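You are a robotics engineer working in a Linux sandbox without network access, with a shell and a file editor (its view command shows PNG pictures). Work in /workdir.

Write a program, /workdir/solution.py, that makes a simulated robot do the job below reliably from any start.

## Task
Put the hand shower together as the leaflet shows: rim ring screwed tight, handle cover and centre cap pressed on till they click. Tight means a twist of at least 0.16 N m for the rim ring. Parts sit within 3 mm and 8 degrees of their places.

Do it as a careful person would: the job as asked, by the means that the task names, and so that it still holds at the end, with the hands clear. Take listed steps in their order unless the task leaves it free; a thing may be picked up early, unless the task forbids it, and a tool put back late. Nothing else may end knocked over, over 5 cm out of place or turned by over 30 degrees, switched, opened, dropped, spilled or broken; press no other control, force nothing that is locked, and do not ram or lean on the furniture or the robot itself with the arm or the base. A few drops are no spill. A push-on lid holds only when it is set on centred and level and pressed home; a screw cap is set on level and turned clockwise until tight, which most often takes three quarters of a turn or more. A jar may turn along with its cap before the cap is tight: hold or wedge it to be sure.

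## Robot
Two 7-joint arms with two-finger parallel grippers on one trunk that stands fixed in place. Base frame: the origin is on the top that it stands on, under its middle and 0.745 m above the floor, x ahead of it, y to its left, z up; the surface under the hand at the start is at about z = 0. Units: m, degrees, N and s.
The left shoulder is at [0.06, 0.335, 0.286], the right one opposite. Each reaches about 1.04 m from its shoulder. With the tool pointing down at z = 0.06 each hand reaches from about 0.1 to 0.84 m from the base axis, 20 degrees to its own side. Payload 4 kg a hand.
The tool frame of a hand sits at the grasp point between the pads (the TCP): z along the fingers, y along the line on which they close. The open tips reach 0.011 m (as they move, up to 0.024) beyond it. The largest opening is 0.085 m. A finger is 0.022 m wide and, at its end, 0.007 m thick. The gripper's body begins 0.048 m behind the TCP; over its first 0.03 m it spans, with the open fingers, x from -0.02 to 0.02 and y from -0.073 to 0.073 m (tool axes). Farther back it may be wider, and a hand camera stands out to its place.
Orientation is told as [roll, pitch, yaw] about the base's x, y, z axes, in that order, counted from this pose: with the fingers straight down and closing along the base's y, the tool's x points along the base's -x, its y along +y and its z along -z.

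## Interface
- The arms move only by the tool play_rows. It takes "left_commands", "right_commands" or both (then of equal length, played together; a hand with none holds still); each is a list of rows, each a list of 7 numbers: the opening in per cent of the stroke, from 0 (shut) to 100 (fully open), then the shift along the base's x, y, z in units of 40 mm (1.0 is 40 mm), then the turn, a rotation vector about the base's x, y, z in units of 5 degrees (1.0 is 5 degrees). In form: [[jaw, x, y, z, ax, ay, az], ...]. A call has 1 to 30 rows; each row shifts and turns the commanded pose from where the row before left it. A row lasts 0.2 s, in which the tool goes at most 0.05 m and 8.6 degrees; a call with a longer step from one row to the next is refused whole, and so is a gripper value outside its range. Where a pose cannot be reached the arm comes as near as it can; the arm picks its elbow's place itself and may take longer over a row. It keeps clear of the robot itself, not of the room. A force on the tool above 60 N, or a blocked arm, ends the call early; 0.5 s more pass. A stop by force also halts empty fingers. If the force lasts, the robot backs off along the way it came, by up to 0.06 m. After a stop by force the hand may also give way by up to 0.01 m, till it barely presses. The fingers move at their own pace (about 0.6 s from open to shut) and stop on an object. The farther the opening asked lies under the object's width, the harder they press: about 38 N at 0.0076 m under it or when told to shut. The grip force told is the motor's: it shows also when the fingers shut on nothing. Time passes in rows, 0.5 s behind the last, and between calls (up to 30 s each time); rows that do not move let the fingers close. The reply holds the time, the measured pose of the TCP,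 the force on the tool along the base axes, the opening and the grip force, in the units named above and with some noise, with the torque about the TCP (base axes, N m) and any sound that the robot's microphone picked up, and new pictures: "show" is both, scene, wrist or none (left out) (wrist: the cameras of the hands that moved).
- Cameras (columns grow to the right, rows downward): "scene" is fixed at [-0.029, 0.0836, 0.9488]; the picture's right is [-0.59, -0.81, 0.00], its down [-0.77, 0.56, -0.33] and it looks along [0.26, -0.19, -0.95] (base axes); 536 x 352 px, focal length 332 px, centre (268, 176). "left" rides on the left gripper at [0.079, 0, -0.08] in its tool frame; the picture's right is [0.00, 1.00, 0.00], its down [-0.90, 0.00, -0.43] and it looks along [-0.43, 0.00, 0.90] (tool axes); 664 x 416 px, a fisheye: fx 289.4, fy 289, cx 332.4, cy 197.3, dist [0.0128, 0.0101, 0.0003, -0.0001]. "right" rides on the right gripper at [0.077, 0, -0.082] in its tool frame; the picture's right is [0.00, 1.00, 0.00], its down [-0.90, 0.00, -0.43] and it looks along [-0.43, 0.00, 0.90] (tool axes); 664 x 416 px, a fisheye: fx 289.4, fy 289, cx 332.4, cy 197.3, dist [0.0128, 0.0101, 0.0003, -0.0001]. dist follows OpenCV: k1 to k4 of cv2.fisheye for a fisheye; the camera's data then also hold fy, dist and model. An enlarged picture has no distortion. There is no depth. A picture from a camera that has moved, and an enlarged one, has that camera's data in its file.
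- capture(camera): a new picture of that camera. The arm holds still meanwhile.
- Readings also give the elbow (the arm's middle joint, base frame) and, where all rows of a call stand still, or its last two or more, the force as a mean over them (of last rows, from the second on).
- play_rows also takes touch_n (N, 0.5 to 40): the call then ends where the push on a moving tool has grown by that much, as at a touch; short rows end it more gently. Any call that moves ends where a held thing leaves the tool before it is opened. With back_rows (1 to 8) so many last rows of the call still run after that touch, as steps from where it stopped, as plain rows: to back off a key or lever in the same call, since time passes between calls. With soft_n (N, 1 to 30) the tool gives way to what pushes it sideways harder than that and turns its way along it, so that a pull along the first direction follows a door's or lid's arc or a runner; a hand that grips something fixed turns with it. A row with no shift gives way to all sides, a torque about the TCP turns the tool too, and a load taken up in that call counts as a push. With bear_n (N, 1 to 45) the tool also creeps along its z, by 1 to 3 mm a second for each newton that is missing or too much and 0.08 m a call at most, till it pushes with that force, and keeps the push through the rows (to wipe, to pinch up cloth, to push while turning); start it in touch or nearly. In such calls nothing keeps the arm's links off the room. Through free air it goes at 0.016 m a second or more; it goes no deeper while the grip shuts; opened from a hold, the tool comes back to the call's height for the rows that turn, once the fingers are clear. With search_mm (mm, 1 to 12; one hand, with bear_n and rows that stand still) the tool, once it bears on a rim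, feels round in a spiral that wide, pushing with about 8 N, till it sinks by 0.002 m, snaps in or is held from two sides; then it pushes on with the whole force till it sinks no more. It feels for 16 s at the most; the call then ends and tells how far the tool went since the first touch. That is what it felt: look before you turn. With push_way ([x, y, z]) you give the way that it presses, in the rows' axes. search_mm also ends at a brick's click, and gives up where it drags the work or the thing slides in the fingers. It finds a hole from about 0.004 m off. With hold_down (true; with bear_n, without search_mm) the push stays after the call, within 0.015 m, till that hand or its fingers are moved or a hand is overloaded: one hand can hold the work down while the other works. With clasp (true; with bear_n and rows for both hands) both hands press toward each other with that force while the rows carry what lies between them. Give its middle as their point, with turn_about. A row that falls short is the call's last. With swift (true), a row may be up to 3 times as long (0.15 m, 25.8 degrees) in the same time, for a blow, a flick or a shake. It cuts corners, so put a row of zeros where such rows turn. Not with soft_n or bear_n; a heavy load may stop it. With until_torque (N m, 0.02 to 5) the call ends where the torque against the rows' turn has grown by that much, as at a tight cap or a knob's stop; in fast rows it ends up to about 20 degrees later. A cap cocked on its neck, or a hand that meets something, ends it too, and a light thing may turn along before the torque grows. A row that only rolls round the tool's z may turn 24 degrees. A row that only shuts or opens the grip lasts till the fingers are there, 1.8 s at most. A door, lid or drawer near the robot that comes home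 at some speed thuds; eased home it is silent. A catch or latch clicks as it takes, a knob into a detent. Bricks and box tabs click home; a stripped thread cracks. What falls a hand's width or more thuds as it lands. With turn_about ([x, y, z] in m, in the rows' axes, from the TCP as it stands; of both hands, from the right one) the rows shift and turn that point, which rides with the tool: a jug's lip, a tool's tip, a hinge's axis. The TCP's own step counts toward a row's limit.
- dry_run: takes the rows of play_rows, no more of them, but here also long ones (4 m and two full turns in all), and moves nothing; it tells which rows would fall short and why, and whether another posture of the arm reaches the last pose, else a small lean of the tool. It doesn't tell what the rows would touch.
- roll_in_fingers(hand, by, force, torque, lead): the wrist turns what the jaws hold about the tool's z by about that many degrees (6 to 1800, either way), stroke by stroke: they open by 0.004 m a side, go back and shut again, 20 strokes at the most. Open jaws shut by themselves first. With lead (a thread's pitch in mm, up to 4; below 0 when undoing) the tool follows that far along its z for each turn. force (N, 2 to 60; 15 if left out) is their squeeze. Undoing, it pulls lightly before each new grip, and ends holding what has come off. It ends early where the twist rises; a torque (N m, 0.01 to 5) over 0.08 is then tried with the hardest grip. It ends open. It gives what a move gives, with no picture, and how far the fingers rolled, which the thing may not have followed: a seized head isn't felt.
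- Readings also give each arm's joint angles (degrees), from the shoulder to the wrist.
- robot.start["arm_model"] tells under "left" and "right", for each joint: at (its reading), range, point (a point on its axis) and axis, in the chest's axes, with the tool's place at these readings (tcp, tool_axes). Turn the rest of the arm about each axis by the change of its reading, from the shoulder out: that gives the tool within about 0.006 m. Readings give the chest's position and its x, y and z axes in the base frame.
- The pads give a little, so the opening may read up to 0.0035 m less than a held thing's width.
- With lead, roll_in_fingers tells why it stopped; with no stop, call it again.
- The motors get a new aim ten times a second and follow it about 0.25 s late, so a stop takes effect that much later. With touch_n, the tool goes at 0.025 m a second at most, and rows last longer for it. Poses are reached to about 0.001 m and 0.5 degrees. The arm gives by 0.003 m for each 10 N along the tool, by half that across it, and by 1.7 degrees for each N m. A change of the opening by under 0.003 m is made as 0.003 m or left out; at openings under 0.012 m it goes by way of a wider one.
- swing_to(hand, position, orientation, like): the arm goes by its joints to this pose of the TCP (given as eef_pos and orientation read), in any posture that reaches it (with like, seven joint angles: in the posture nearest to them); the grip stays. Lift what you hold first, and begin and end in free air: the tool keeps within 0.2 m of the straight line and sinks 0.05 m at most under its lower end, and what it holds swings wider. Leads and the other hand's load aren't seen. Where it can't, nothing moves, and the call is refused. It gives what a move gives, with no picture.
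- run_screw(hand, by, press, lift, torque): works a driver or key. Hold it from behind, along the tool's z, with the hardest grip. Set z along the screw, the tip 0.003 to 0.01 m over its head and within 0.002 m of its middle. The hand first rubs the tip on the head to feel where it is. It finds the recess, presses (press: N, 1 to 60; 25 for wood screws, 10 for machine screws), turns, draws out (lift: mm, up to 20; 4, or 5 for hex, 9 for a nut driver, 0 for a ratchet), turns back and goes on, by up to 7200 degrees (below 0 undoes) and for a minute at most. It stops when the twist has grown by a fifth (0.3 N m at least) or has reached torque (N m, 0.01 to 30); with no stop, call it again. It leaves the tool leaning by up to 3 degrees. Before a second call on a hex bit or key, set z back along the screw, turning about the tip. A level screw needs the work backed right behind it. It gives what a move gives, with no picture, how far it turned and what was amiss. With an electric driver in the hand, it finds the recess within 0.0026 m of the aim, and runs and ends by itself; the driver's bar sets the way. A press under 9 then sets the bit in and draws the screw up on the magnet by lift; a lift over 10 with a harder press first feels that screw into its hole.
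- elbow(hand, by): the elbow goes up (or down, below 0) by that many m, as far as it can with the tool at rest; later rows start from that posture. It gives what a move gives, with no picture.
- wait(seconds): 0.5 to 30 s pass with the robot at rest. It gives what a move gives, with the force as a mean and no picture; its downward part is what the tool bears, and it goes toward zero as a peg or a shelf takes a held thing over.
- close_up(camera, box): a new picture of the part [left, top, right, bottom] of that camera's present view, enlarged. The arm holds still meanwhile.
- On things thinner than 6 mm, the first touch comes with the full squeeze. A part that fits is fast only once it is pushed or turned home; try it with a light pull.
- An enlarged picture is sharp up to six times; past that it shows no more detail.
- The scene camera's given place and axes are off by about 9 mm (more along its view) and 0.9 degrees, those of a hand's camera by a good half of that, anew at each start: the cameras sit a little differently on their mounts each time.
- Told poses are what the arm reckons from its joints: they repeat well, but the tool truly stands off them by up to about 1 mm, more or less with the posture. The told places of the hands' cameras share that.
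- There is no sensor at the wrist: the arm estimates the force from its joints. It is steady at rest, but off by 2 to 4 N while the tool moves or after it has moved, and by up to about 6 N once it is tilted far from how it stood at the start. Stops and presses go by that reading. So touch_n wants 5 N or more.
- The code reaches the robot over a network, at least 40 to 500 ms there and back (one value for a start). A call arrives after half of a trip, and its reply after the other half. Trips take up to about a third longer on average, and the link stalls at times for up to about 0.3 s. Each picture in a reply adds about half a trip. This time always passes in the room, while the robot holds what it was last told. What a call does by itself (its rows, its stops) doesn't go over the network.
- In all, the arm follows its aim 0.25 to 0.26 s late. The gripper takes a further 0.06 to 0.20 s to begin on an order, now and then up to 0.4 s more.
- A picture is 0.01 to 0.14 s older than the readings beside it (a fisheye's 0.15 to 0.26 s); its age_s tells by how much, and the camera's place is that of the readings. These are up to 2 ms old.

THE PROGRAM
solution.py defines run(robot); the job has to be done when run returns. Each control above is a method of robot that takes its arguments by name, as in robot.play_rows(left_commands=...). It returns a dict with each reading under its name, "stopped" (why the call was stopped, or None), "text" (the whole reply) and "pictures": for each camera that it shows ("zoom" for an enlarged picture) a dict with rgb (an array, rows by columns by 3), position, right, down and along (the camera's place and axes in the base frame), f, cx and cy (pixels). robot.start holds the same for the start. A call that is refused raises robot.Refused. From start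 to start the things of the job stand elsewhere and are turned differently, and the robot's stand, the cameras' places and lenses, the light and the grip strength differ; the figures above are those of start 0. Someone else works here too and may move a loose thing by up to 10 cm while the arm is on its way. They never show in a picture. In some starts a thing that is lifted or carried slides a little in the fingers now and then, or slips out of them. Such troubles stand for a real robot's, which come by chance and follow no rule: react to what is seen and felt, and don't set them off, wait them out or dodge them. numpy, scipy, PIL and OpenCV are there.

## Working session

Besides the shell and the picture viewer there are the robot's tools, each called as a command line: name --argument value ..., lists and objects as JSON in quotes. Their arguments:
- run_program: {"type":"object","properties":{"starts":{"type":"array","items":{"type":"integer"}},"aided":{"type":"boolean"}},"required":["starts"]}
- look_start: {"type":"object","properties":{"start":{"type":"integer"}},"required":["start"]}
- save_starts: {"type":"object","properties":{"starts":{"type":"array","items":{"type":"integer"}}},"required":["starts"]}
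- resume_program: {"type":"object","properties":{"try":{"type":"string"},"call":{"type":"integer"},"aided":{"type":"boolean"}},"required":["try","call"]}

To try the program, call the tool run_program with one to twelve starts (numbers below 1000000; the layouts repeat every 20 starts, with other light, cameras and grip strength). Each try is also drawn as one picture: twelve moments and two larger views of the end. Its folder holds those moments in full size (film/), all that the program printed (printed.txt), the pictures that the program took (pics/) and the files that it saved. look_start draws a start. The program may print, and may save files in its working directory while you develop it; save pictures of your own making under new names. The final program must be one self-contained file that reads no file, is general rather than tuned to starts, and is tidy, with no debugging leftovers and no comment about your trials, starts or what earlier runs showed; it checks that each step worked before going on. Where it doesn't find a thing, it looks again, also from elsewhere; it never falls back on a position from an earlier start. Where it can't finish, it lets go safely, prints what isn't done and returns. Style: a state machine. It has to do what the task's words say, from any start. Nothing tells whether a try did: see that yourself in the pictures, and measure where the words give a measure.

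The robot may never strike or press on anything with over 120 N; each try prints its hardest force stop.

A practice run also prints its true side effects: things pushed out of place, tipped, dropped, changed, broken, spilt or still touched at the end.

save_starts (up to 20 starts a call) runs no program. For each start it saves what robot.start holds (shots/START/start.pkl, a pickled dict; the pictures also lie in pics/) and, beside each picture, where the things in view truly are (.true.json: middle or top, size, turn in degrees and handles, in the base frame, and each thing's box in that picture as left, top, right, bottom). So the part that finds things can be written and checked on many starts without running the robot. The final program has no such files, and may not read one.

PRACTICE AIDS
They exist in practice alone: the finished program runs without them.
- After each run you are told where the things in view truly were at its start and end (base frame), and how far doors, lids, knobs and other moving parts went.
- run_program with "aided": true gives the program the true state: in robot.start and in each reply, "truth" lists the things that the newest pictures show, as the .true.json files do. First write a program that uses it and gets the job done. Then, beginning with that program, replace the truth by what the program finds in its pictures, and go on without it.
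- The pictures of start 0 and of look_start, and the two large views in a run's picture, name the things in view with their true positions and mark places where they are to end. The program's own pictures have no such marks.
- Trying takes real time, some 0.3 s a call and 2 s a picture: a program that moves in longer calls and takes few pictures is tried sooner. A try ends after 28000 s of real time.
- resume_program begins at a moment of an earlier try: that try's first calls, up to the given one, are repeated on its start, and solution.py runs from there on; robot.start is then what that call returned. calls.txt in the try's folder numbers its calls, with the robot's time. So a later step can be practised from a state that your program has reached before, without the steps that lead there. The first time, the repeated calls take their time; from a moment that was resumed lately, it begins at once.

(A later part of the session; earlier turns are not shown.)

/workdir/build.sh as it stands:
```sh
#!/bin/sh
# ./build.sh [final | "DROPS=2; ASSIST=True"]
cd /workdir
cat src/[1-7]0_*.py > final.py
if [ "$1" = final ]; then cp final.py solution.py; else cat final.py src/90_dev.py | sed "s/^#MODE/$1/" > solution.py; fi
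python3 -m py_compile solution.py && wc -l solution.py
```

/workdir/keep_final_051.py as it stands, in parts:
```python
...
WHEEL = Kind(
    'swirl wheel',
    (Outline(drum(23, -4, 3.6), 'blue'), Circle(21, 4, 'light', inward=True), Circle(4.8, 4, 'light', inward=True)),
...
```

View /workdir/v/chk3.png

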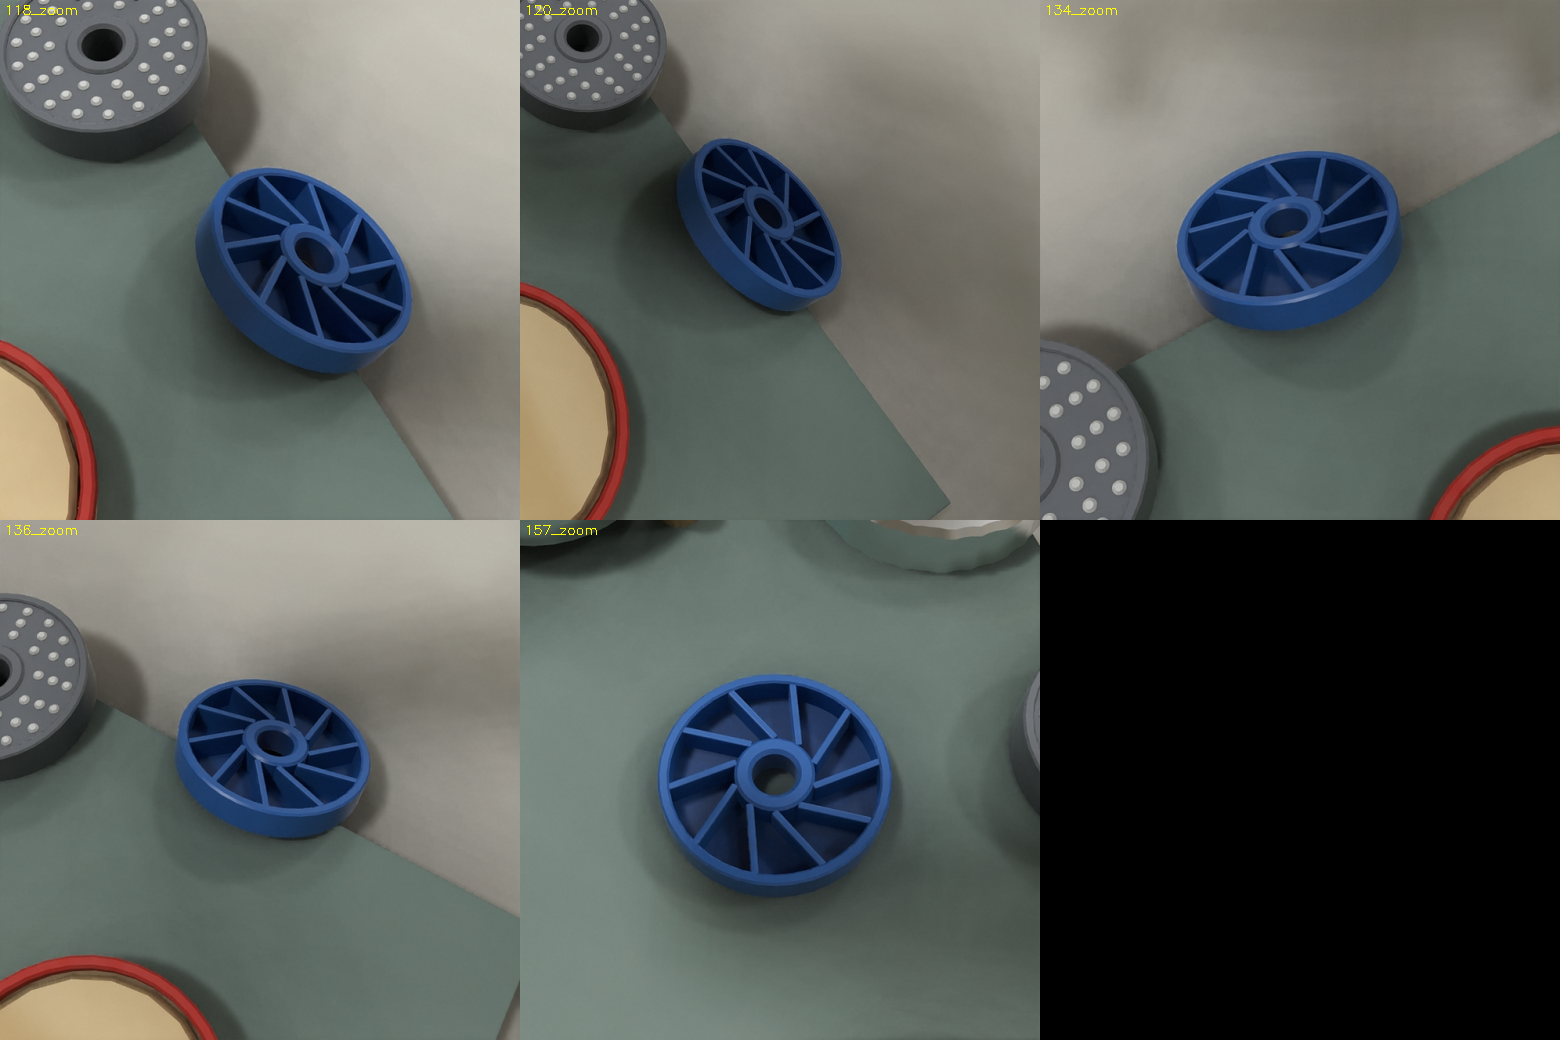

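```bash
cd /workdir && ./build.sh final && cmp solution.py keep_final_051.py; for r in runs/049_start* runs/050_start*; do s=${r##*start}; echo "== $s layout $((s%20))"; grep -E "wheel" $r/log.txt | grep -E "approach|pick" | cut -c1-220 | head -2 | sed -E 's/swirl wheel//'; done; sed -n '/    def choose_grasp/,/    def approach/p' src/70_job.py; ls *.py exp
```

```text
1745 solution.py
== 149 layout 9
[108 235s] approach  -> PICK | l [327.2, 121.9, 114.9] hd -140 gap 84.8 grasp left hd 225 tips 7.4 cost 3.5 TRUE [282.0, 141.0, 11.0] tilt 20 yaw 1.0
[118 265s] pick  -> SET_ASIDE | l [283.7, 143.1, 105.5] hd -135 gap 46.4 held [2.8, -0.0, -17.7] tilt 19.7 yaw 133.2 TRUE [282.0, 141.0, 88.0] tilt 20 yaw 1.0
== 157 layout 17
[100 190s] approach  -> PICK | r [106.5, -4.3, 115.4] hd -10 gap 85.1 grasp right hd 135 tips 6.2 cost 6.2 TRUE [128.0, 45.0, 12.0] tilt 22 yaw -103.0
[107 218s] pick  -> SET_ASIDE | r [123.6, 49.8, 104.4] hd 134 gap 45.5 held [-6.5, -0.0, -15.5] tilt 22.0 yaw -133.7 TRUE [128.0, 45.0, 89.0] tilt 22 yaw -103.0
== 160 layout 0
[106 215s] approach  -> PICK | r [177.2, 113.0, 116.0] hd 60 gap 85.1 grasp right hd 0 tips 17.7 cost 16.1 TRUE [133.0, 158.0, 15.0] tilt 32 yaw -165.0
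[115 245s] pick  -> !! the fingers did not close on it | r [143.3, 160.4, 44.1] hd 0 gap 53.1  TRUE [126.0, 159.0, 12.0] tilt 23 yaw -159.0
== 162 layout 2
[107 213s] approach  -> PICK | r [192.1, 38.1, 114.9] hd 20 gap 85.2 grasp right hd 135 tips 8.2 cost 6.1 TRUE [187.0, 99.0, 13.0] tilt 24 yaw 145.0
[114 241s] pick  -> SET_ASIDE | r [184.7, 100.3, 105.1] hd 134 gap 45.6 held [-2.7, 0.0, -21.4] tilt 24.0 yaw -138.2 TRUE [186.0, 99.0, 84.0] tilt 24 yaw 141.0
== 163 layout 3
[106 214s] approach  -> APPROACH | r [258.6, 71.5, 114.8] hd 50 gap 85.1 grasp left hd 222 tips 5.9 cost 9.3 TRUE [237.0, 114.0, 11.0] tilt 21 yaw -48.0
[113 247s] approach  -> PICK | l [284.7, 90.6, 114.8] hd -138 gap 85.1 grasp left hd 225 tips 7.6 cost 2.6 TRUE [237.0, 114.0, 11.0] tilt 21 yaw -48.0
== 164 layout 4
[98 181s] approach  -> PICK | r [280.1, 95.2, 115.4] hd 50 gap 85.3 grasp right hd 81 tips 9.5 cost 0.7 TRUE [252.0, 153.0, 14.0] tilt 28 yaw -98.0
[108 208s] pick  -> SET_ASIDE | r [252.8, 154.3, 105.4] hd 81 gap 44.7 held [-1.9, -0.0, -17.3] tilt 28.2 yaw -83.3 TRUE [253.0, 153.0, 89.0] tilt 30 yaw -100.0
== 169 layout 9
[101 194s] approach  -> PICK | l [328.4, 120.7, 114.9] hd -140 gap 85.1 grasp left hd 217 tips 4.4 cost 5.9 TRUE [282.0, 141.0, 11.0] tilt 20 yaw 1.0
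[111 222s] pick  -> SET_ASIDE | l [286.1, 145.2, 104.8] hd -143 gap 45.6 held [6.5, 0.0, -14.7] tilt 20.1 yaw 139.7 TRUE [281.0, 141.0, 90.0] tilt 20 yaw 2.0
== 183 layout 3
[109 192s] approach  -> APPROACH | r [262.6, 73.3, 114.9] hd 50 gap 85.3 grasp left hd 220 tips 5.8 cost 8.6 TRUE [237.0, 114.0, 11.0] tilt 21 yaw -48.0
[116 224s] approach  -> PICK | l [284.7, 88.9, 114.4] hd -140 gap 85.3 grasp left hd 225 tips 6.3 cost 2.9 TRUE [237.0, 114.0, 11.0] tilt 21 yaw -48.0
== 161 layout 1
[94 199s] approach  -> PICK | r [210.7, 67.9, 104.4] hd 30 gap 85.1 grasp right hd 60 tips 14.8 cost 0.1 TRUE [210.0, 67.0, 16.0] tilt 0 yaw 165.0
[104 216s] pick  -> ALIGN | r [209.4, 67.8, 104.9] hd 60 gap 46.5 held [-0.8, -0.0, -21.1] tilt 0.0 yaw 0.0 TRUE [209.0, 67.0, 84.0] tilt 0 yaw 165.0
== 165 layout 5
[104 199s] approach  -> PICK | r [180.5, 18.8, 114.6] hd 30 gap 84.8 grasp right hd 135 tips 12.8 cost 1.2 TRUE [170.0, 74.0, 15.0] tilt 34 yaw -132.0
[114 226s] pick  -> SET_ASIDE | r [169.1, 73.2, 105.4] hd 135 gap 45.1 held [-0.5, -0.0, -18.9] tilt 33.4 yaw -128.0 TRUE [169.0, 73.0, 86.0] tilt 32 yaw -133.0
== 166 layout 6
[96 188s] approach  -> PICK | r [230.1, 101.2, 104.7] hd 60 gap 84.8 grasp right hd 60 tips 14.8 cost 0.1 TRUE [229.0, 100.0, 16.0] tilt 0 yaw 36.0
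[103 199s] pick  -> ALIGN | r [228.3, 99.9, 105.3] hd 60 gap 45.6 held [-0.4, 0.0, -20.6] tilt 0.0 yaw 0.0 TRUE [229.0, 100.0, 85.0] tilt 0 yaw 35.0
== 167 layout 7
[103 197s] approach  -> PICK | r [238.7, 102.7, 105.2] hd 20 gap 85.1 grasp right hd 60 tips 14.8 cost 0.2 TRUE [240.0, 102.0, 16.0] tilt 0 yaw 148.0
[113 212s] pick  -> ALIGN | r [240.0, 102.1, 105.3] hd 60 gap 45.1 held [-0.4, -0.0, -21.0] tilt 0.0 yaw 0.0 TRUE [239.0, 103.0, 84.0] tilt 0 yaw 148.0
== 168 layout 8
[111 212s] approach  -> PICK | l [328.0, 118.5, 114.9] hd -120 gap 84.8 grasp left hd 225 tips 12.1 cost 1.3 TRUE [270.0, 137.0, 15.0] tilt 33 yaw 88.0
[121 238s] pick  -> SET_ASIDE | l [269.9, 137.6, 105.3] hd -135 gap 46.0 held [0.3, -0.0, -19.0] tilt 32.3 yaw 131.5 TRUE [269.0, 136.0, 87.0] tilt 33 yaw 86.0
== 170 layout 10
[106 194s] approach  -> PICK | l [246.5, 132.7, 104.9] hd -50 gap 85.3 grasp left hd 310 tips 14.8 cost 0.0 TRUE [245.0, 133.0, 16.0] tilt 0 yaw -105.0
[116 208s] pick  -> ALIGN | l [245.2, 133.0, 104.8] hd -50 gap 45.6 held [-1.1, -0.0, -20.3] tilt 0.0 yaw 0.0 TRUE [245.0, 133.0, 85.0] tilt 1 yaw -105.0
== 171 layout 11
[115 230s] approach  -> PICK | r [226.9, 100.2, 104.7] hd 30 gap 85.3 grasp right hd 50 tips 14.8 cost 0.1 TRUE [227.0, 98.0, 16.0] tilt 0 yaw -111.0
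[125 245s] pick  -> !! it slipped out of the fingers | r [226.6, 98.5, 104.8] hd 50 gap 27.5  TRUE [227.0, 100.0, 16.0] tilt 0 yaw -92.0
== 172 layout 12
[111 200s] approach  -> PICK | l [188.0, -134.6, 115.3] hd -80 gap 84.8 grasp left hd 0 tips 11.2 cost 1.3 TRUE [132.0, -163.0, 15.0] tilt 31 yaw 152.0
[120 225s] pick  -> SET_ASIDE | l [132.9, -164.0, 105.5] hd 0 gap 45.6 held [0.1, 0.0, -19.6] tilt 31.3 yaw 1.8 TRUE [132.0, -164.0, 86.0] tilt 31 yaw 152.0
== 173 layout 13
[105 205s] approach  -> PICK | l [358.6, 176.2, 105.3] hd -70 gap 85.1 grasp left hd 290 tips 14.8 cost 0.2 TRUE [358.0, 177.0, 16.0] tilt 0 yaw -25.0
[113 219s] pick  -> ALIGN | l [358.3, 176.4, 105.4] hd -70 gap 46.5 held [-0.1, 0.0, -21.4] tilt 0.0 yaw 0.0 TRUE [358.0, 177.0, 84.0] tilt 0 yaw -25.0
== 174 layout 14
[127 284s] approach  -> PICK | l [190.9, 79.2, 104.9] hd -60 gap 84.8 grasp left hd 300 tips 14.8 cost 0.0 TRUE [191.0, 78.0, 16.0] tilt 0 yaw 52.0
[133 296s] pick  -> ALIGN | l [191.4, 77.2, 104.6] hd -60 gap 45.9 held [-0.2, 0.0, -21.0] tilt 0.0 yaw 0.0 TRUE [191.0, 78.0, 84.0] tilt 0 yaw 52.0
== 175 layout 15
[122 248s] approach  -> APPROACH | r [277.1, 73.4, 115.3] hd 160 gap 85.2 grasp left hd 223 tips 9.0 cost 8.5 TRUE [274.0, 136.0, 14.0] tilt 28 yaw 114.0
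[129 277s] approach  -> PICK | l [322.5, 113.6, 114.8] hd -137 gap 85.2 grasp left hd 226 tips 8.6 cost 4.9 TRUE [274.0, 136.0, 14.0] tilt 28 yaw 114.0
== 176 layout 16
[96 200s] approach  -> PICK | l [336.6, 218.1, 104.7] hd -50 gap 85.3 grasp left hd 330 tips 14.8 cost 0.1 TRUE [334.0, 219.0, 16.0] tilt 0 yaw -116.0
[106 218s] pick  -> ALIGN | l [333.8, 217.8, 105.1] hd -30 gap 45.7 held [0.4, 0.0, -20.7] tilt 0.0 yaw 0.0 TRUE [333.0, 218.0, 84.0] tilt 1 yaw -116.0
    def choose_grasp(self, pose):
        kind, on_stand = self.kind, self.on_stand(pose)
        obstacles, best = self.obstacles(stand=not on_stand), None
        for grasp in grasps(kind, pose, on_stand):
            lowest = BOARD_TOP + MM if pose.slant > 10 and not grasp.beside else 0.0
            tight = replace(grasp, tips=max(grasp.tips, lowest)).crowding(obstacles)
            for hand in self.hands:
                cost = grasp.cost + tight + grasp.strain(hand) + min(self.seat_strain(hand), 15.0)
                cost += (wrap(grasp.heading - hand.heading) / 120) ** 2 if hand is self.hand else 5.0
                cost += sum(20.0 if old.hand is hand else 10.0 for old in self.blocked
                            if np.linalg.norm(old.xy - grasp.xy) < 12 * MM and abs(wrap(2 * (old.heading - grasp.heading))) < 50)
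                if cost < (best.cost if best else np.inf):
                    best = replace(grasp, cost=cost, hand=hand)
        if best is None:
            raise Trouble('it lies out of reach')
        return best

    def inspect(self, guess):
        """The part's pose, from where the hand is and, unless it lies level, from a second place. None if it isn't there."""
        hand, kind = self.hand, self.kind
        picture = hand.view(guess.centre, kind.size[0] * MM / 2 + 0.028)
        level = max((fit_flat(picture, kind, Pose.flat(guess.centre, z, guess.yaw)) for z in self.rests(guess)),
                    key=lambda sighting: sighting.support)
        seen = likeness(picture, kind, level.pose)
        if level.support >= kind.sure and seen > 0.5:
            return level.pose
        if seen < 0.25 and not self.handled:
            return None
        if self.troubles % 2:
            self.look_from(hand.aim, TRAVEL_Z + 0.01, hand.heading - np.copysign(60.0, hand.roll(hand.aim, hand.heading)))
        else:
            aside = way(hand.heading + 90) * np.sign(way(hand.heading + 90) @ (self.body.centre - hand.aim)[:2] + 1e-9)
            self.look_from(hand.aim[:2] + 0.05 * aside - 0.02 * way(hand.heading), TRAVEL_Z + 0.01, hand.heading)
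        start = level.pose if seen > 0.6 and self.possible(level.pose) and guess.slant < STEEP else guess
        second = hand.view(start.centre, kind.size[0] * MM / 2 + 0.035)
        tilted = fit_tilted([picture, second], kind, Pose.flat(start.centre, start.centre[2], start.yaw), self.possible)
        fits, seen = tilted.support / kind.sure, likeness(second, kind, tilted.pose)
        return tilted.pose if (fits >= 1 and seen > 0.25) or (fits >= (0.8 if kind is RING else 0.7) and seen > 0.5) else None

    def approach(self):
collect_old.py
dev.py
ds.py
e.py
e1.py
ed.py
final.py
flip037.py
keep_final_051.py
lib0.py
m1.py
mont.py
op.py
rl.py
solution.py
t1.py
t10.py
t11.py
t12.py
t13.py
t14.py
t15.py
t16.py
t17.py
t18.py
t19.py
t2.py
t20.py
t21.py
t22.py
t23.py
t24.py
t25.py
t26.py
t27.py
t28.py
t29.py
t3.py
t30.py
t31.py
t32.py
t33.py
t34.py
t35.py
t36.py
t37.py
t38.py
t39.py
t4.py
t40.py
t41.py
t42.py
t43.py
t44.py
t45.py
t46.py
t47.py
t48.py
t49.py
t5.py
t50.py
t6.py
t7.py
t8.py
t9.py
tab.py

exp:
base.py
e1.py
e2.py
e3.py
reach.py
```

```bash
cd /workdir && grep -hE "^\[.*(approach|pick)" runs/0[34][0-9]_start*/log.txt runs/050_start*/log.txt 2>/dev/null | grep -E "tilt (2[5-9]|[3-7][0-9]|1[0-5][0-9]) yaw" | grep -vE "cartridge|cover|seal" | cut -c1-230 | tail -70; sed -n 80,200p src/90_dev.py
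```

```text
[131 270s] approach swirl wheel -> PICK | l [271.6, -180.1, 114.9] hd 60 gap 84.8 grasp left hd 58 tips 13.1 cost 68.9 TRUE [329.0, -183.0, 26.0] tilt 28 yaw -135.0
[141 294s] pick swirl wheel -> SET_ASIDE | l [329.1, -185.6, 104.7] hd 58 gap 45.6 held [1.4, 0.0, -9.7] tilt 27.8 yaw -57.4 TRUE [331.0, -184.0, 95.0] tilt 26 yaw -133.0
[84 155s] approach swirl wheel -> PICK | l [158.6, -109.9, 114.8] hd -40 gap 85.3 grasp left hd 360 tips 11.9 cost 1.0 TRUE [132.0, -163.0, 15.0] tilt 31 yaw 152.0
[94 177s] pick swirl wheel -> SET_ASIDE | l [133.0, -162.6, 105.6] hd -0 gap 45.7 held [-0.6, 0.0, -19.3] tilt 31.8 yaw -0.1 TRUE [132.0, -162.0, 86.0] tilt 32 yaw 151.0
[120 221s] approach swirl wheel -> SURVEY | l [340.4, -149.9, 104.8] hd -30 gap 10.1 grasp left hd 290 tips 28.5 cost 0.0 TRUE [308.0, -189.0, 26.0] tilt 27 yaw 120.0
[126 230s] approach swirl wheel -> PICK | l [256.1, -204.1, 115.3] hd -50 gap 85.0 grasp left hd 308 tips 21.6 cost 0.1 TRUE [308.0, -189.0, 26.0] tilt 27 yaw 120.0
[133 248s] pick swirl wheel -> SET_ASIDE | l [307.2, -186.8, 105.3] hd -52 gap 45.7 held [2.5, -0.0, -17.4] tilt 27.7 yaw 56.4 TRUE [309.0, -188.0, 87.0] tilt 27 yaw 121.0
[273 478s] approach nozzle plate -> SURVEY | l [202.1, -247.6, 104.2] hd -51 gap 10.1 grasp left hd 290 tips 15.0 cost 0.1 TRUE [258.0, -216.0, 27.0] tilt 26 yaw 79.0
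[279 486s] approach nozzle plate -> PICK | l [241.9, -167.7, 115.1] hd 0 gap 85.3 grasp left hd -3 tips 23.3 cost 82.7 TRUE [258.0, -216.0, 27.0] tilt 26 yaw 79.0
[289 506s] pick nozzle plate -> SET_ASIDE | l [261.4, -215.7, 104.8] hd -3 gap 46.1 held [-3.2, 0.0, -17.4] tilt 27.8 yaw 3.2 TRUE [258.0, -215.0, 87.0] tilt 26 yaw 79.0
[491 847s] approach rim ring -> SURVEY | l [277.6, -82.5, 104.0] hd -12 gap 10.1 grasp left hd 290 tips 15.5 cost 0.0 TRUE [240.0, -96.0, 38.0] tilt 45 yaw -83.0
[497 856s] approach rim ring -> PICK | l [191.8, -76.5, 114.3] hd -90 gap 85.3 grasp left hd 270 tips 35.0 cost 1.7 TRUE [240.0, -96.0, 38.0] tilt 45 yaw -83.0
[505 873s] pick rim ring -> SET_ASIDE | l [238.7, -96.4, 112.8] hd -90 gap 59.8 held [0.2, -0.0, -16.6] tilt 44.5 yaw 89.8 TRUE [239.0, -96.0, 96.0] tilt 45 yaw -83.0
[569 985s] approach rim ring -> SURVEY | l [251.0, -63.3, 104.1] hd -120 gap 10.1 grasp left hd 300 tips 15.5 cost 0.0 TRUE [228.0, -103.0, 38.0] tilt 47 yaw 27.0
[575 995s] approach rim ring -> PICK | l [264.2, -59.2, 113.7] hd -60 gap 85.3 grasp left hd 380 tips 38.5 cost 183.5 TRUE [228.0, -103.0, 38.0] tilt 47 yaw 27.0
[582 1013s] pick rim ring -> !! the fingers met something on their way down | l [218.9, -110.9, 63.3] hd 20 gap 66.2  TRUE [228.0, -103.0, 38.0] tilt 47 yaw 27.0
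[598 1050s] approach rim ring -> PICK | r [232.1, -149.6, 115.4] hd 20 gap 85.3 grasp right hd 120 tips 36.7 cost 7.5 TRUE [228.0, -103.0, 38.0] tilt 47 yaw 27.0
[608 1073s] pick rim ring -> SET_ASIDE | r [224.6, -100.0, 116.3] hd 120 gap 59.0 held [-4.9, 0.0, -19.0] tilt 46.9 yaw -113.9 TRUE [227.0, -104.0, 97.0] tilt 46 yaw 27.0
[225 413s] approach swirl wheel -> SURVEY | r [175.5, -64.0, 104.9] hd 42 gap 9.9 grasp right hd 40 tips 14.8 cost 0.2 TRUE [202.0, -49.0, 31.0] tilt 45 yaw -30.0
[231 421s] approach swirl wheel -> PICK | r [167.9, -3.8, 114.9] hd 20 gap 84.7 grasp right hd 16 tips 24.4 cost 10.0 TRUE [202.0, -49.0, 31.0] tilt 45 yaw -30.0
[238 440s] pick swirl wheel -> SET_ASIDE | r [200.8, -48.0, 105.1] hd 16 gap 46.4 held [0.2, -0.0, -16.3] tilt 44.4 yaw -21.5 TRUE [202.0, -48.0, 89.0] tilt 45 yaw -30.0
[994 1743s] approach rim ring -> SURVEY | r [223.7, -126.5, 104.9] hd 114 gap 9.9 grasp right hd 40 tips 27.3 cost 0.3 TRUE [219.0, -84.0, 31.0] tilt 25 yaw 2.0
[1000 1753s] approach rim ring -> PICK | r [263.1, -102.6, 114.8] hd 90 gap 85.3 grasp right hd 90 tips 17.0 cost 81.9 TRUE [219.0, -84.0, 31.0] tilt 25 yaw 2.0
[1007 1769s] pick rim ring -> !! the fingers met something on their way down | r [217.9, -86.4, 50.6] hd 90 gap 68.7  TRUE [218.0, -84.0, 31.0] tilt 25 yaw 2.0
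[1015 1786s] approach rim ring -> PICK | l [269.8, -65.0, 115.3] hd -90 gap 84.7 grasp left hd 9 tips 30.1 cost 81.9 TRUE [218.0, -84.0, 31.0] tilt 25 yaw 2.0
[1022 1805s] pick rim ring -> SET_ASIDE | l [215.6, -84.5, 108.6] hd 9 gap 59.7 held [2.2, 0.0, -20.2] tilt 25.4 yaw -13.9 TRUE [219.0, -83.0, 89.0] tilt 26 yaw 3.0
[187 338s] approach swirl wheel -> SURVEY | l [282.4, -43.2, 105.1] hd -99 gap 10.1 grasp left hd 340 tips 14.8 cost 0.2 TRUE [262.0, 9.0, 32.0] tilt 52 yaw 156.0
[193 349s] approach swirl wheel -> PICK | l [228.0, 51.7, 115.1] hd -120 gap 84.7 grasp left hd 61 tips 26.1 cost 4.3 TRUE [262.0, 9.0, 32.0] tilt 52 yaw 156.0
[203 374s] pick swirl wheel -> SET_ASIDE | l [264.2, 10.5, 109.2] hd 61 gap 45.8 held [-0.4, 0.0, -18.2] tilt 51.5 yaw -69.5 TRUE [263.0, 9.0, 94.0] tilt 52 yaw 156.0
[1011 1784s] approach centre cap -> SURVEY | l [228.0, -128.3, 104.7] hd -86 gap 10.1 grasp left hd 300 tips 15.0 cost 0.0 TRUE [281.0, -152.0, 34.0] tilt 25 yaw 106.0
[1017 1793s] approach centre cap -> PICK | l [266.7, -106.3, 114.4] hd 0 gap 84.7 grasp left hd 271 tips 31.8 cost 3.9 TRUE [281.0, -152.0, 34.0] tilt 25 yaw 106.0
[105 208s] approach swirl wheel -> PICK | r [186.8, 16.2, 114.8] hd 30 gap 85.1 grasp right hd 135 tips 11.8 cost 1.2 TRUE [170.0, 74.0, 15.0] tilt 33 yaw -132.0
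[308 489s] approach swirl wheel -> PICK | r [173.6, 109.8, 115.0] hd 60 gap 85.2 grasp right hd 360 tips 18.1 cost 9.2 TRUE [132.0, 157.0, 15.0] tilt 31 yaw -166.0
[317 510s] pick swirl wheel -> !! the fingers did not close on it | r [142.2, 155.6, 43.8] hd -0 gap 52.8  TRUE [128.0, 158.0, 13.0] tilt 25 yaw -163.0
[323 517s] approach swirl wheel -> PICK | r [89.6, 124.8, 115.1] hd -30 gap 84.8 grasp right hd 340 tips 5.3 cost 4.4 TRUE [128.0, 158.0, 13.0] tilt 25 yaw -163.0
[334 538s] pick swirl wheel -> SET_ASIDE | r [126.5, 158.0, 105.2] hd -20 gap 45.6 held [2.4, 0.0, -20.3] tilt 25.3 yaw 20.4 TRUE [129.0, 157.0, 85.0] tilt 26 yaw -164.0
[135 251s] approach swirl wheel -> SURVEY | r [294.1, -167.7, 105.4] hd -39 gap 43.5 grasp right hd 110 tips 2.8 cost 0.5 TRUE [297.0, -162.0, 51.0] tilt 74 yaw 150.0
[141 260s] approach swirl wheel -> PICK | r [344.1, -154.3, 114.5] hd 120 gap 85.3 grasp right hd 50 tips 47.9 cost 0.6 TRUE [297.0, -162.0, 51.0] tilt 74 yaw 150.0
[151 281s] pick swirl wheel -> SET_ASIDE | r [297.8, -162.2, 110.9] hd 50 gap 45.2 held [0.1, 0.0, -18.0] tilt 74.6 yaw -76.4 TRUE [297.0, -162.0, 93.0] tilt 73 yaw 150.0
[98 245s] approach swirl wheel -> PICK | r [184.9, 14.8, 115.9] hd 31 gap 85.3 grasp right hd 135 tips 11.3 cost 1.2 TRUE [169.0, 74.0, 15.0] tilt 33 yaw -132.0
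[108 273s] pick swirl wheel -> SET_ASIDE | r [168.9, 73.1, 106.3] hd 136 gap 45.1 held [-0.8, 0.0, -19.6] tilt 32.7 yaw -128.4 TRUE [170.0, 73.0, 88.0] tilt 33 yaw -133.0
[105 230s] approach swirl wheel -> PICK | l [187.1, -135.8, 116.2] hd -80 gap 84.7 grasp left hd 0 tips 12.4 cost 1.3 TRUE [132.0, -163.0, 15.0] tilt 31 yaw 152.0
[115 257s] pick swirl wheel -> SET_ASIDE | l [131.8, -164.4, 105.4] hd 0 gap 45.6 held [0.0, 0.0, -19.7] tilt 31.0 yaw -0.0 TRUE [131.0, -164.0, 85.0] tilt 31 yaw 152.0
[55 122s] approach swirl wheel -> !! it found no way there; nothing moved | l [215.6, -257.7, 105.9] hd -126 gap 65.3 grasp left hd 151 tips 17.6 cost 15.7 TRUE [133.0, 158.0, 15.0] tilt 33 yaw -165.0
[238 491s] approach rim ring -> !! it is not where it was seen | l [230.9, -298.6, 115.0] hd -120 gap 85.2 grasp left hd 290 tips 18.1 cost 0.2 TRUE [277.0, -325.0, 29.0] tilt 158 yaw 162.0
[239 520s] approach rim ring -> SURVEY | l [230.9, -298.6, 115.1] hd -120 gap 85.2 grasp left hd 290 tips 18.1 cost 0.2 TRUE [277.0, -325.0, 29.0] tilt 158 yaw 162.0
[245 533s] approach rim ring -> APPROACH | l [275.9, -283.4, 114.9] hd -20 gap 85.2 grasp left hd 57 tips 21.4 cost 53.4 TRUE [277.0, -325.0, 29.0] tilt 158 yaw 162.0
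[249 563s] approach rim ring -> PICK | l [231.6, -312.1, 114.9] hd 56 gap 85.2 grasp left hd 58 tips 21.8 cost 53.9 TRUE [277.0, -325.0, 29.0] tilt 158 yaw 162.0
[256 600s] pick rim ring -> SET_ASIDE | l [280.7, -315.5, 104.3] hd 57 gap 60.8 held [-2.7, -0.0, -16.2] tilt 167.9 yaw -57.8 TRUE [276.0, -323.0, 91.0] tilt 158 yaw 159.0
[103 201s] approach swirl wheel -> PICK | r [279.0, 95.7, 115.3] hd 50 gap 85.2 grasp right hd 81 tips 8.3 cost 1.5 TRUE [252.0, 153.0, 14.0] tilt 28 yaw -98.0
[112 227s] pick swirl wheel -> SET_ASIDE | r [252.2, 155.3, 105.3] hd 81 gap 44.8 held [-2.5, 0.0, -17.1] tilt 27.9 yaw -75.7 TRUE [252.0, 153.0, 89.0] tilt 28 yaw -98.0
[105 188s] approach swirl wheel -> PICK | r [183.9, 13.5, 115.1] hd 30 gap 85.0 grasp right hd 135 tips 12.4 cost 1.2 TRUE [170.0, 74.0, 15.0] tilt 34 yaw -132.0
[115 214s] pick swirl wheel -> SET_ASIDE | r [169.9, 73.5, 105.4] hd 134 gap 45.2 held [-0.6, -0.0, -18.7] tilt 33.5 yaw -135.5 TRUE [169.0, 73.0, 87.0] tilt 32 yaw -133.0
[98 174s] approach swirl wheel -> PICK | l [214.6, 102.8, 114.5] hd -40 gap 85.2 grasp left hd 225 tips 12.6 cost 1.7 TRUE [270.0, 137.0, 15.0] tilt 32 yaw 87.0
[108 203s] pick swirl wheel -> SET_ASIDE | l [268.4, 136.6, 104.2] hd -135 gap 45.6 held [-0.2, 0.0, -18.4] tilt 32.2 yaw 132.1 TRUE [270.0, 138.0, 85.0] tilt 30 yaw 85.0
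[103 182s] approach swirl wheel -> PICK | l [186.3, -135.4, 114.8] hd -80 gap 85.3 grasp left hd 0 tips 11.8 cost 1.3 TRUE [132.0, -163.0, 15.0] tilt 31 yaw 152.0
[104 207s] approach swirl wheel -> APPROACH | r [220.1, 102.6, 115.0] hd -40 gap 85.3 grasp left hd 225 tips 9.7 cost 9.9 TRUE [274.0, 136.0, 14.0] tilt 28 yaw 114.0
[111 238s] approach swirl wheel -> PICK | l [322.6, 114.7, 115.0] hd -135 gap 85.3 grasp left hd 225 tips 9.5 cost 4.8 TRUE [274.0, 136.0, 14.0] tilt 28 yaw 114.0
[106 215s] approach swirl wheel -> PICK | r [177.2, 113.0, 116.0] hd 60 gap 85.1 grasp right hd 0 tips 17.7 cost 16.1 TRUE [133.0, 158.0, 15.0] tilt 32 yaw -165.0
[98 181s] approach swirl wheel -> PICK | r [280.1, 95.2, 115.4] hd 50 gap 85.3 grasp right hd 81 tips 9.5 cost 0.7 TRUE [252.0, 153.0, 14.0] tilt 28 yaw -98.0
[108 208s] pick swirl wheel -> SET_ASIDE | r [252.8, 154.3, 105.4] hd 81 gap 44.7 held [-1.9, -0.0, -17.3] tilt 28.2 yaw -83.3 TRUE [253.0, 153.0, 89.0] tilt 30 yaw -100.0
[104 199s] approach swirl wheel -> PICK | r [180.5, 18.8, 114.6] hd 30 gap 84.8 grasp right hd 135 tips 12.8 cost 1.2 TRUE [170.0, 74.0, 15.0] tilt 34 yaw -132.0
[114 226s] pick swirl wheel -> SET_ASIDE | r [169.1, 73.2, 105.4] hd 135 gap 45.1 held [-0.5, -0.0, -18.9] tilt 33.4 yaw -128.0 TRUE [169.0, 73.0, 86.0] tilt 32 yaw -133.0
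[111 212s] approach swirl wheel -> PICK | l [328.0, 118.5, 114.9] hd -120 gap 84.8 grasp left hd 225 tips 12.1 cost 1.3 TRUE [270.0, 137.0, 15.0] tilt 33 yaw 88.0
[121 238s] pick swirl wheel -> SET_ASIDE | l [269.9, 137.6, 105.3] hd -135 gap 46.0 held [0.3, -0.0, -19.0] tilt 32.3 yaw 131.5 TRUE [269.0, 136.0, 87.0] tilt 33 yaw 86.0
[111 200s] approach swirl wheel -> PICK | l [188.0, -134.6, 115.3] hd -80 gap 84.8 grasp left hd 0 tips 11.2 cost 1.3 TRUE [132.0, -163.0, 15.0] tilt 31 yaw 152.0
[120 225s] pick swirl wheel -> SET_ASIDE | l [132.9, -164.0, 105.5] hd 0 gap 45.6 held [0.1, 0.0, -19.6] tilt 31.3 yaw 1.8 TRUE [132.0, -164.0, 86.0] tilt 31 yaw 152.0
[122 248s] approach swirl wheel -> APPROACH | r [277.1, 73.4, 115.3] hd 160 gap 85.2 grasp left hd 223 tips 9.0 cost 8.5 TRUE [274.0, 136.0, 14.0] tilt 28 yaw 114.0
[129 277s] approach swirl wheel -> PICK | l [322.5, 113.6, 114.8] hd -137 gap 85.2 grasp left hd 226 tips 8.6 cost 4.9 TRUE [274.0, 136.0, 14.0] tilt 28 yaw 114.0
[135 302s] pick swirl wheel -> SET_ASIDE | l [275.2, 138.1, 106.1] hd -134 gap 45.6 held [2.6, -0.0, -20.8] tilt 27.5 yaw 122.5 TRUE [274.0, 136.0, 86.0] tilt 28 yaw 114.0
def _insp(s,guess):
    _VIEWS.clear(); r=_inspect(s,guess); k=s.kind; t=_T.get(k.name)
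    if not(s.handled or len(_VIEWS)>1 or MOVE): return r
    n=_save('inspect',s,guess=_ps(guess),result=_ps(r))
    if not t: return r
    c=np.array(t['centre']); tilt=t['tilt'] if k is not CARTRIDGE else (r.tilt if r else 0)
    if k is SEAL: tilt=min(tilt,180-tilt)
    near=np.linalg.norm((c-guess.centre)[:2])<.035
    ok=(r is None and not near) or (r is not None and np.linalg.norm(r.centre-c)<.004 and abs(r.tilt-tilt)<10)
    _log(f"  INSPECT d{n:03d} {k.name} {'ok' if ok else 'WRONG'} views {len(_VIEWS)} got {r and _mm(r.centre)} {r and round(r.tilt)} true {_mm(c,0)} {t['tilt']} body {_mm(s.body.local(c)[:2],0)}")
    if ok or not ASSIST: return r
    if not near: return None
    if tilt>120 and k is not CAP:
        if k in(COVER,RING): raise _Skip()
        tilt=180-tilt
    if k.long: ps=[Pose(c,about_z(t['yaw'],(ro,pi))) for ro in ((0,) if k is CARTRIDGE else range(-120,121,10)) for pi in range(-60,61,5)]; ps=[p for p in ps if k is CARTRIDGE or abs(p.tilt-tilt)<6]
    else: ps=[turned(Pose.flat(c,c[2]),[tilt],at(way(a),0.))[0] for a in range(0,360,10)]
    shape=(Outline(drum(k.size[0]/2,-k.size[2]/2,k.size[2]/2-1),'grey'),) if k.shade=='grey' else k.shape
    return sweep(_VIEWS[-2:],shape,ps,1,1.)
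Job.inspect=_insp
_survey=Job.survey
def _sv(s):
    _VIEWS.clear()
    try: r=_survey(s)
    except Trouble: r=None
    k=s.kind; t=_T.get(k.name)
    if s.handled and t:
        del _VIEWS[:max(0,[i for i,p in enumerate(_VIEWS) if p.dist is not None][-1])]; del _VIEWS[1:]
        n=_save('survey',s); c=np.array(t['centre']); g=s.lying.get(k)
        ok=g is not None and np.linalg.norm((g.centre-c)[:2])<.015
        _log(f"  SURVEY d{n:03d} {k.name} {'ok' if ok else 'WRONG'} got {g and _mm(g.centre[:2],0)} yaw {g and round(g.yaw)} true {_mm(c,0)} tilt {t['tilt']} yaw {t['yaw']}")
        if not ok and ASSIST: s.lying[k]=Pose.flat(c,.025,t['yaw']); return State.APPROACH
    if r is None: raise Trouble('it is not in view')
    return r
Job.survey=_sv
_align=Job.align; _DROPS={}; _RNG=[None]
def _al(s):
    k,h,g=s.kind,s.hand,_RNG[0]
    if _DROPS.get(k,0)>=DROPS or g.random()<.15: return _align(s)
    _DROPS[k]=_DROPS.get(k,0)+1; x=g.random(); d=way(g.uniform(0,360))
    others=[p.centre[:2] for p in s.lying.values()]+[s.board.xy(*STAND_ON_BOARD)]
    if x<.5: target=s.body.xy(0,0)+way(g.uniform(0,360))*np.sqrt(g.random())*(.032+k.size[1]*.0005)
    elif x<.7: target=s.body.xy(g.uniform(40,150),g.uniform(-25,25))
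    else: target=others[g.integers(len(others))]+way(g.uniform(0,360))*np.sqrt(g.random())*(.022+k.size[1]*.0005)
    target=h.within(target-h.turn.apply(s.held.centre)[:2],.29,.67); hd=h.azimuth(target)+g.uniform(-60,60)*(k is not SEAL)
    s.go(target-.035*d,TRAVEL_Z,hd); h.move(target+.035*d,gap=h.gap+.004); h.grip(0.); h.grip(0.)
    t=_T.get(k.name); _log(f'  DROP {k.name} at body {_mm(s.body.local(at(target,0))[:2],0)}')
    s.confirm_hold(); return _align(s)
Job.align=_al
def run(robot):
    if 'scene' not in (robot.start.get('pictures') or {}):
        st=dict(robot.wait(seconds=.5)); st['pictures']={c:robot.capture(camera=c)['pictures'][c] for c in('left','right','scene')}; robot=_Robot(robot); robot.start=st; robot.__class__=_Plain
    _RNG[0]=np.random.default_rng(int(robot.start['pictures']['scene']['rgb'].sum())+SEED)
    j=Job(_Robot(robot)); j.todo=j.todo[FIRST:LAST]; j.handled=HANDLED; j.run()
def _run(s):
    state=State.FIND_BOARD
    while s.todo:
        s.visits+=1; skip=False
        try: state=getattr(s,state.name.lower())()
        except (Trouble,s.robot.Refused) as e: _log('TROUBLE',s.kind.name,e); s.troubles+=1; state=State.RECOVER
        except _Skip: skip=True
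        if s.todo and (skip or s.troubles>9 or s.visits>80):
            t=_T.get(s.kind.name); print('SKIPPED',s.kind.name,'flipped' if skip else ''); _log('SKIPPED',s.kind.name)
            for step in (s.get_clear,s.put_down):
                with suppress(Trouble,s.robot.Refused): step()
            s.lying.pop(s.kind,None)
            if s.kind in(WHEEL,SPREADER,NOZZLE): s.todo=[s.kind]
            state=s.next_part()
    s.finish()
FLIP=False; DROPS=0; ASSIST=False; FIRST=0; SEED=0; LAST=8; HANDLED=False
MOVE=''; SKEW=None
#MODE
if DROPS: Job.run=_run

if FLIP:
    _INV=[True]; _i2=Job.inspect; _p2=Job.pick
    def _insp2(s,g):
        r=_i2(s,g)
        return Pose(r.centre,r.turn*about_z(0.,(180.,0.))) if r is not None and _INV[0] else r
    def _pick2(s):
        if s.lying[s.kind].tilt>LEVEL: return _p2(s)
        t=_T.get(s.kind.name); print(s.kind.name,'inverted' if _INV[0] else 'restored','true tilt',t and t['tilt'],'asides',s.asides,'troubles',s.troubles); _log('PHASE')
        _INV[0]=not _INV[0]; s.asides=0
        if not _INV[0]: return State.SURVEY
        _DONE[s.kind]=s.lying[s.kind]; return s.next_part()
    _DONE={}; _o2=Job.obstacles
    def _obs2(s,stand=True): return np.vstack([_o2(s,stand)]+[footprint(k,p) for k,p in _DONE.items()])
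    def _run2(s):
        s.todo=[k for k in PARTS if k.name.split()[-1] in FLIP or k.name.split()[0] in FLIP]; s.todo+=[k for k in PARTS if k not in s.todo]; n=len(PARTS)-len(FLIP.split()); state=State.FIND_BOARD
        while len(s.todo)>n:
            s.visits+=1
            try: state=getattr(s,state.name.lower())()
            except (Trouble,s.robot.Refused) as e: _log('TROUBLE',s.kind.name,e); s.troubles+=1; state=State.RECOVER
            if s.troubles>5 or s.visits>45:
                print('GAVE UP',s.kind.name,_INV[0]); _INV[0]=True
                for step in (s.get_clear,s.put_down):
                    with suppress(Trouble,s.robot.Refused): step()
                state=s.next_part()
        s.finish()
    Job.inspect,Job.pick,Job.obstacles,Job.run=_insp2,_pick2,_obs2,_run2; Job.cup_shape=OPEN_CUP

if MOVE:
    _OUT={}; _o3=Job.obstacles
    def _obs3(s,stand=True): return np.vstack([_o3(s,stand)]+[footprint(k,p) for k,p in _OUT.items() if k is not s.kind])
    def _lay(s,xy,hd,floor):
        h=s.hand; c=s.held.centre
        s.go(xy-about_z(hd).apply(c)[:2],heading=hd); z=floor+half_height(s.kind,h.turn*s.held.turn)-h.turn.apply(c)[2]
        s.go(z=z+.02,step=.02); h.lower(z-.003,2*MM); _OUT[s.kind]=Pose.flat(xy,.02,hd); s.held=None; s.rise(h.gap+.011)
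    def _grab(s,limit):
        state=State.APPROACH if s.body else State.FIND_BOARD
        while state is not State.ALIGN and s.troubles<=limit and s.visits<30:
            s.visits+=1
            try: state=getattr(s,state.name.lower())()
            except (Trouble,s.robot.Refused) as e: _log('TROUBLE',s.kind.name,e); s.troubles+=1; state=State.RECOVER
        return state is State.ALIGN
    def _run3(s):
        g=_RNG[0]; names=[k for k in PARTS if k.name.split()[-1] in MOVE or k.name.split()[0] in MOVE]; rest=[k for k in PARTS if k not in names]
        s.todo=names+rest
        for k in names:
            if _grab(s,4):
                ob=np.vstack([_obs3(s)]); best=None
```

```bash
cd /workdir && cat t50.py | head -60; cat ds.py | head -40; cat ed.py; grep -E "calibrate|survey" runs/049_start160/log.txt | cut -c1-330; grep -E "INSPECT|fit approach_swirl" runs/049_start160/log.txt | cut -c1-250; sed -n 100,122p runs/049_start160/log.txt >/dev/null; grep -nE "^\[(10[6-9]|11[0-5]) " runs/049_start160/log.txt | cut -c1-260
```

```text
from t30 import *
class R: start=pickle.load(open('shots/103/start.pkl','rb'))
h=Hand(R,'right'); p=Picture(R.start['pictures']['right']); S=3
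im=cv2.resize(np.ascontiguousarray(R.start['pictures']['right']['rgb'][...,::-1]),None,fx=S,fy=S,interpolation=cv2.INTER_CUBIC)
im=np.clip(255*(im/255.)**.55,0,255).astype(np.uint8)
tip=tip_length(h.gap)/MM
for side in(-1,1):
  for z in (0,7,15,27,38):
    for y in (0,7,11,15,33):
        q=p.project(h.tool.carry(np.array([11,side*(42.5+y),z-tip])*MM)); q=(q+.5)*S
        cv2.circle(im,(int(q[0]),int(q[1])),3,{0:(0,255,0),7:(0,255,255),11:(0,128,255),15:(0,0,255),33:(255,0,0)}[y],-1)
cv2.imwrite('v/a.png',im[700:,250:1750])
import json,glob,cv2,numpy as np,importlib.util,sys
exec(open('/workdir/src/10_core.py').read()); [exec(open(f).read(),globals()) for f in sorted(glob.glob('/workdir/src/[2-4]*.py'))]
DIRS=[d for d in sorted(glob.glob('/workdir/runs/02[56]_start*')) if not d.endswith('32')]
def load(d):
    J=json.load(open(d+'/log.json')); out=[]
    for i,e in enumerate(J['log']):
        ax=np.array(e['axes'])
        p=Picture(dict(rgb=cv2.imread(f'{d}/d{i:02d}.png')[...,::-1].copy(),f=e['f'],fy=e['fy'],cx=e['cx'],cy=e['cy'],dist=e['dist'],model='fisheye' if e['dist'] else 'pin',position=e['place'],right=ax[:,0],down=ax[:,1],along=ax[:,2]))
        p.tag=e['tag']; p.side=e['side']; p.tcp=np.array(e['tcp']); p.turn=Rotation.from_quat(e['turn']); p.file=f'{d}/d{i:02d}.png'
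        out.append(p)
    return out,J['truth']
def sheet(ims,cols,size,name):
    ims=[cv2.resize(np.ascontiguousarray(i),size,interpolation=cv2.INTER_AREA) for i in ims]
    while len(ims)%cols: ims.append(np.zeros_like(ims[0]))
    cv2.imwrite(f'/workdir/v/{name}.png',np.vstack([np.hstack(ims[i:i+cols]) for i in range(0,len(ims),cols)])[...,::-1])

def draw(p,shape,pose,col=(255,255,0),im=None,z=1):
    im=np.ascontiguousarray(p.rgb.copy()) if im is None else im
    for e in shape:
        _,px,n=traced(p,e,pose)
        for q in px: cv2.circle(im,(int(round((q[0]+.5)*z*8-4)),int(round((q[1]+.5)*z*8-4))),8,col,-1,cv2.LINE_AA,3)
    return im
def board_of(T):
    b=T['hand shower board']; c=np.array(b['centre'][:2])
    for k in ((0.36770,-0.14142),(0.33234,-0.17678)):
        if np.linalg.norm(c-k)<.002: c=np.array(k)
    return Pose.flat(c,0,b['yaw'])
def sub(p,a,b,n=1):
    s=open(p).read(); assert s.count(a)>=1,(p,a); assert n!=1 or s.count(a)==1,(p,a,s.count(a)); open(p,'w').write(s.replace(a,b))
def between(p,a,b,new):
    s=open(p).read(); i=s.index(a); j=s.index(b,i) if b else len(s); open(p,'w').write(s[:i]+new+s[j:])
C,I,F,T,H,P,J,D=['/workdir/src/'+n+'.py' for n in '10_core 20_picture 30_fit 40_things 50_hand 60_plan 70_job 90_dev'.split()]
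[15 42s]       fit calibrate_beadc o004 c=[240.6, -24.5, 44.0] tilt=0.0 yaw=-90.9 sup=0.88
[15 42s] calibrate bead cartridge -> None | l [244.8, -29.7, 90.2] hd 23 gap 85.1 mount [2.3, 6.2, 2.7] [-0.18, 0.06, -0.6] TRUE [158.0, -166.0, 20.0] tilt 11 yaw 94.0
[17 48s] survey bead cartridge -> APPROACH | l [229.5, -59.0, 309.6] hd -1 gap 85.1 {'bead c': [160.0, -164.0], 'handle': [262.0, -248.0], 'swirl ': [143.0, 155.0], 'spread': [315.0, -66.0], 'nozzle': [147.0, 96.0], 'rim se': [218.0, 168.0], 'rim ri': [152.0, 11.0], 'centre': [175.0, -231.0]} TRUE [158.0, -166.0, 20.0] tilt 11 y
[102 206s]       fit calibrate_swirlw o014 c=[240.6, -25.2, 44.0] tilt=0.0 yaw=-90.2 sup=0.79
[102 206s] calibrate swirl wheel -> None | r [243.5, -24.9, 90.1] hd 145 gap 85.1 mount [-1.6, -3.0, 14.7] [0.17, -0.08, -0.05] TRUE [133.0, 158.0, 15.0] tilt 32 yaw -165.0
[243 467s] survey rim seal -> APPROACH | r [230.2, -60.7, 310.4] hd -0 gap 85.1 {'rim se': [297.0, 67.0], 'rim ri': [152.0, 10.0], 'centre': [175.0, -232.0]} TRUE [294.0, 68.0, 14.0] tilt 0 yaw -87.0
[106 215s]   INSPECT d015 swirl wheel ok views 2 got [132.7, 158.6, 14.5] 32 true [133.0, 158.0, 15.0] 32 body [-183.0, -108.0]
[106 215s]       fit approach_swirlw o017 c=[137.3, 157.6, 10.1] tilt=3.2 yaw=-0.3 sup=0.23
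[106 215s]       fit approach_swirlw o017 c=[138.3, 158.4, 11.1] tilt=29.3 yaw=4.4 sup=0.20
[106 215s]       fit approach_swirlw o017 c=[136.2, 160.7, 15.0] tilt=55.9 yaw=-16.5 sup=0.21
[122 255s]   INSPECT d018 swirl wheel ok views 2 got [125.7, 159.9, 11.7] 23 true [126.0, 159.0, 12.0] 23 body [-184.0, -115.0]
[122 255s]       fit approach_swirlw o020 c=[132.9, 158.5, 14.1] tilt=40.2 yaw=9.7 sup=0.18
[122 255s]       fit approach_swirlw o020 c=[134.8, 161.4, 16.1] tilt=36.3 yaw=-3.4 sup=0.20
[122 255s]       fit approach_swirlw o020 c=[134.5, 155.2, 20.3] tilt=39.9 yaw=-1.2 sup=0.16
[140 299s]   INSPECT d021 swirl wheel ok views 1 got [216.3, 60.3, 16.0] 0 true [216.0, 60.0, 16.0] 0 body [-85.0, -25.0]
[140 299s]       fit approach_swirlw o022 c=[216.3, 60.3, 16.0] tilt=0.0 yaw=77.6 sup=0.82
[245 471s]   INSPECT d033 rim seal ok views 1 got [295.0, 68.5, 14.0] 0 true [294.0, 68.0, 14.0] 0 body [-93.0, 53.0]
45:[106 215s]   INSPECT d015 swirl wheel ok views 2 got [132.7, 158.6, 14.5] 32 true [133.0, 158.0, 15.0] 32 body [-183.0, -108.0]
46:[106 215s]       fit approach_swirlw o017 c=[137.3, 157.6, 10.1] tilt=3.2 yaw=-0.3 sup=0.23
47:[106 215s]       fit approach_swirlw o017 c=[138.3, 158.4, 11.1] tilt=29.3 yaw=4.4 sup=0.20
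48:[106 215s]       fit approach_swirlw o017 c=[136.2, 160.7, 15.0] tilt=55.9 yaw=-16.5 sup=0.21
49:[106 215s] approach swirl wheel -> PICK | r [177.2, 113.0, 116.0] hd 60 gap 85.1 grasp right hd 0 tips 17.7 cost 16.1 TRUE [133.0, 158.0, 15.0] tilt 32 yaw -165.0
50:[113 240s]       lower from [142.7, 158.1, 54.8] to 40.0: touch=False at [142.7, 158.3, 40.3] tips 19.7
51:[115 245s] pick swirl wheel -> !! the fingers did not close on it | r [143.3, 160.4, 44.1] hd 0 gap 53.1  TRUE [126.0, 159.0, 12.0] tilt 23 yaw -159.0
```

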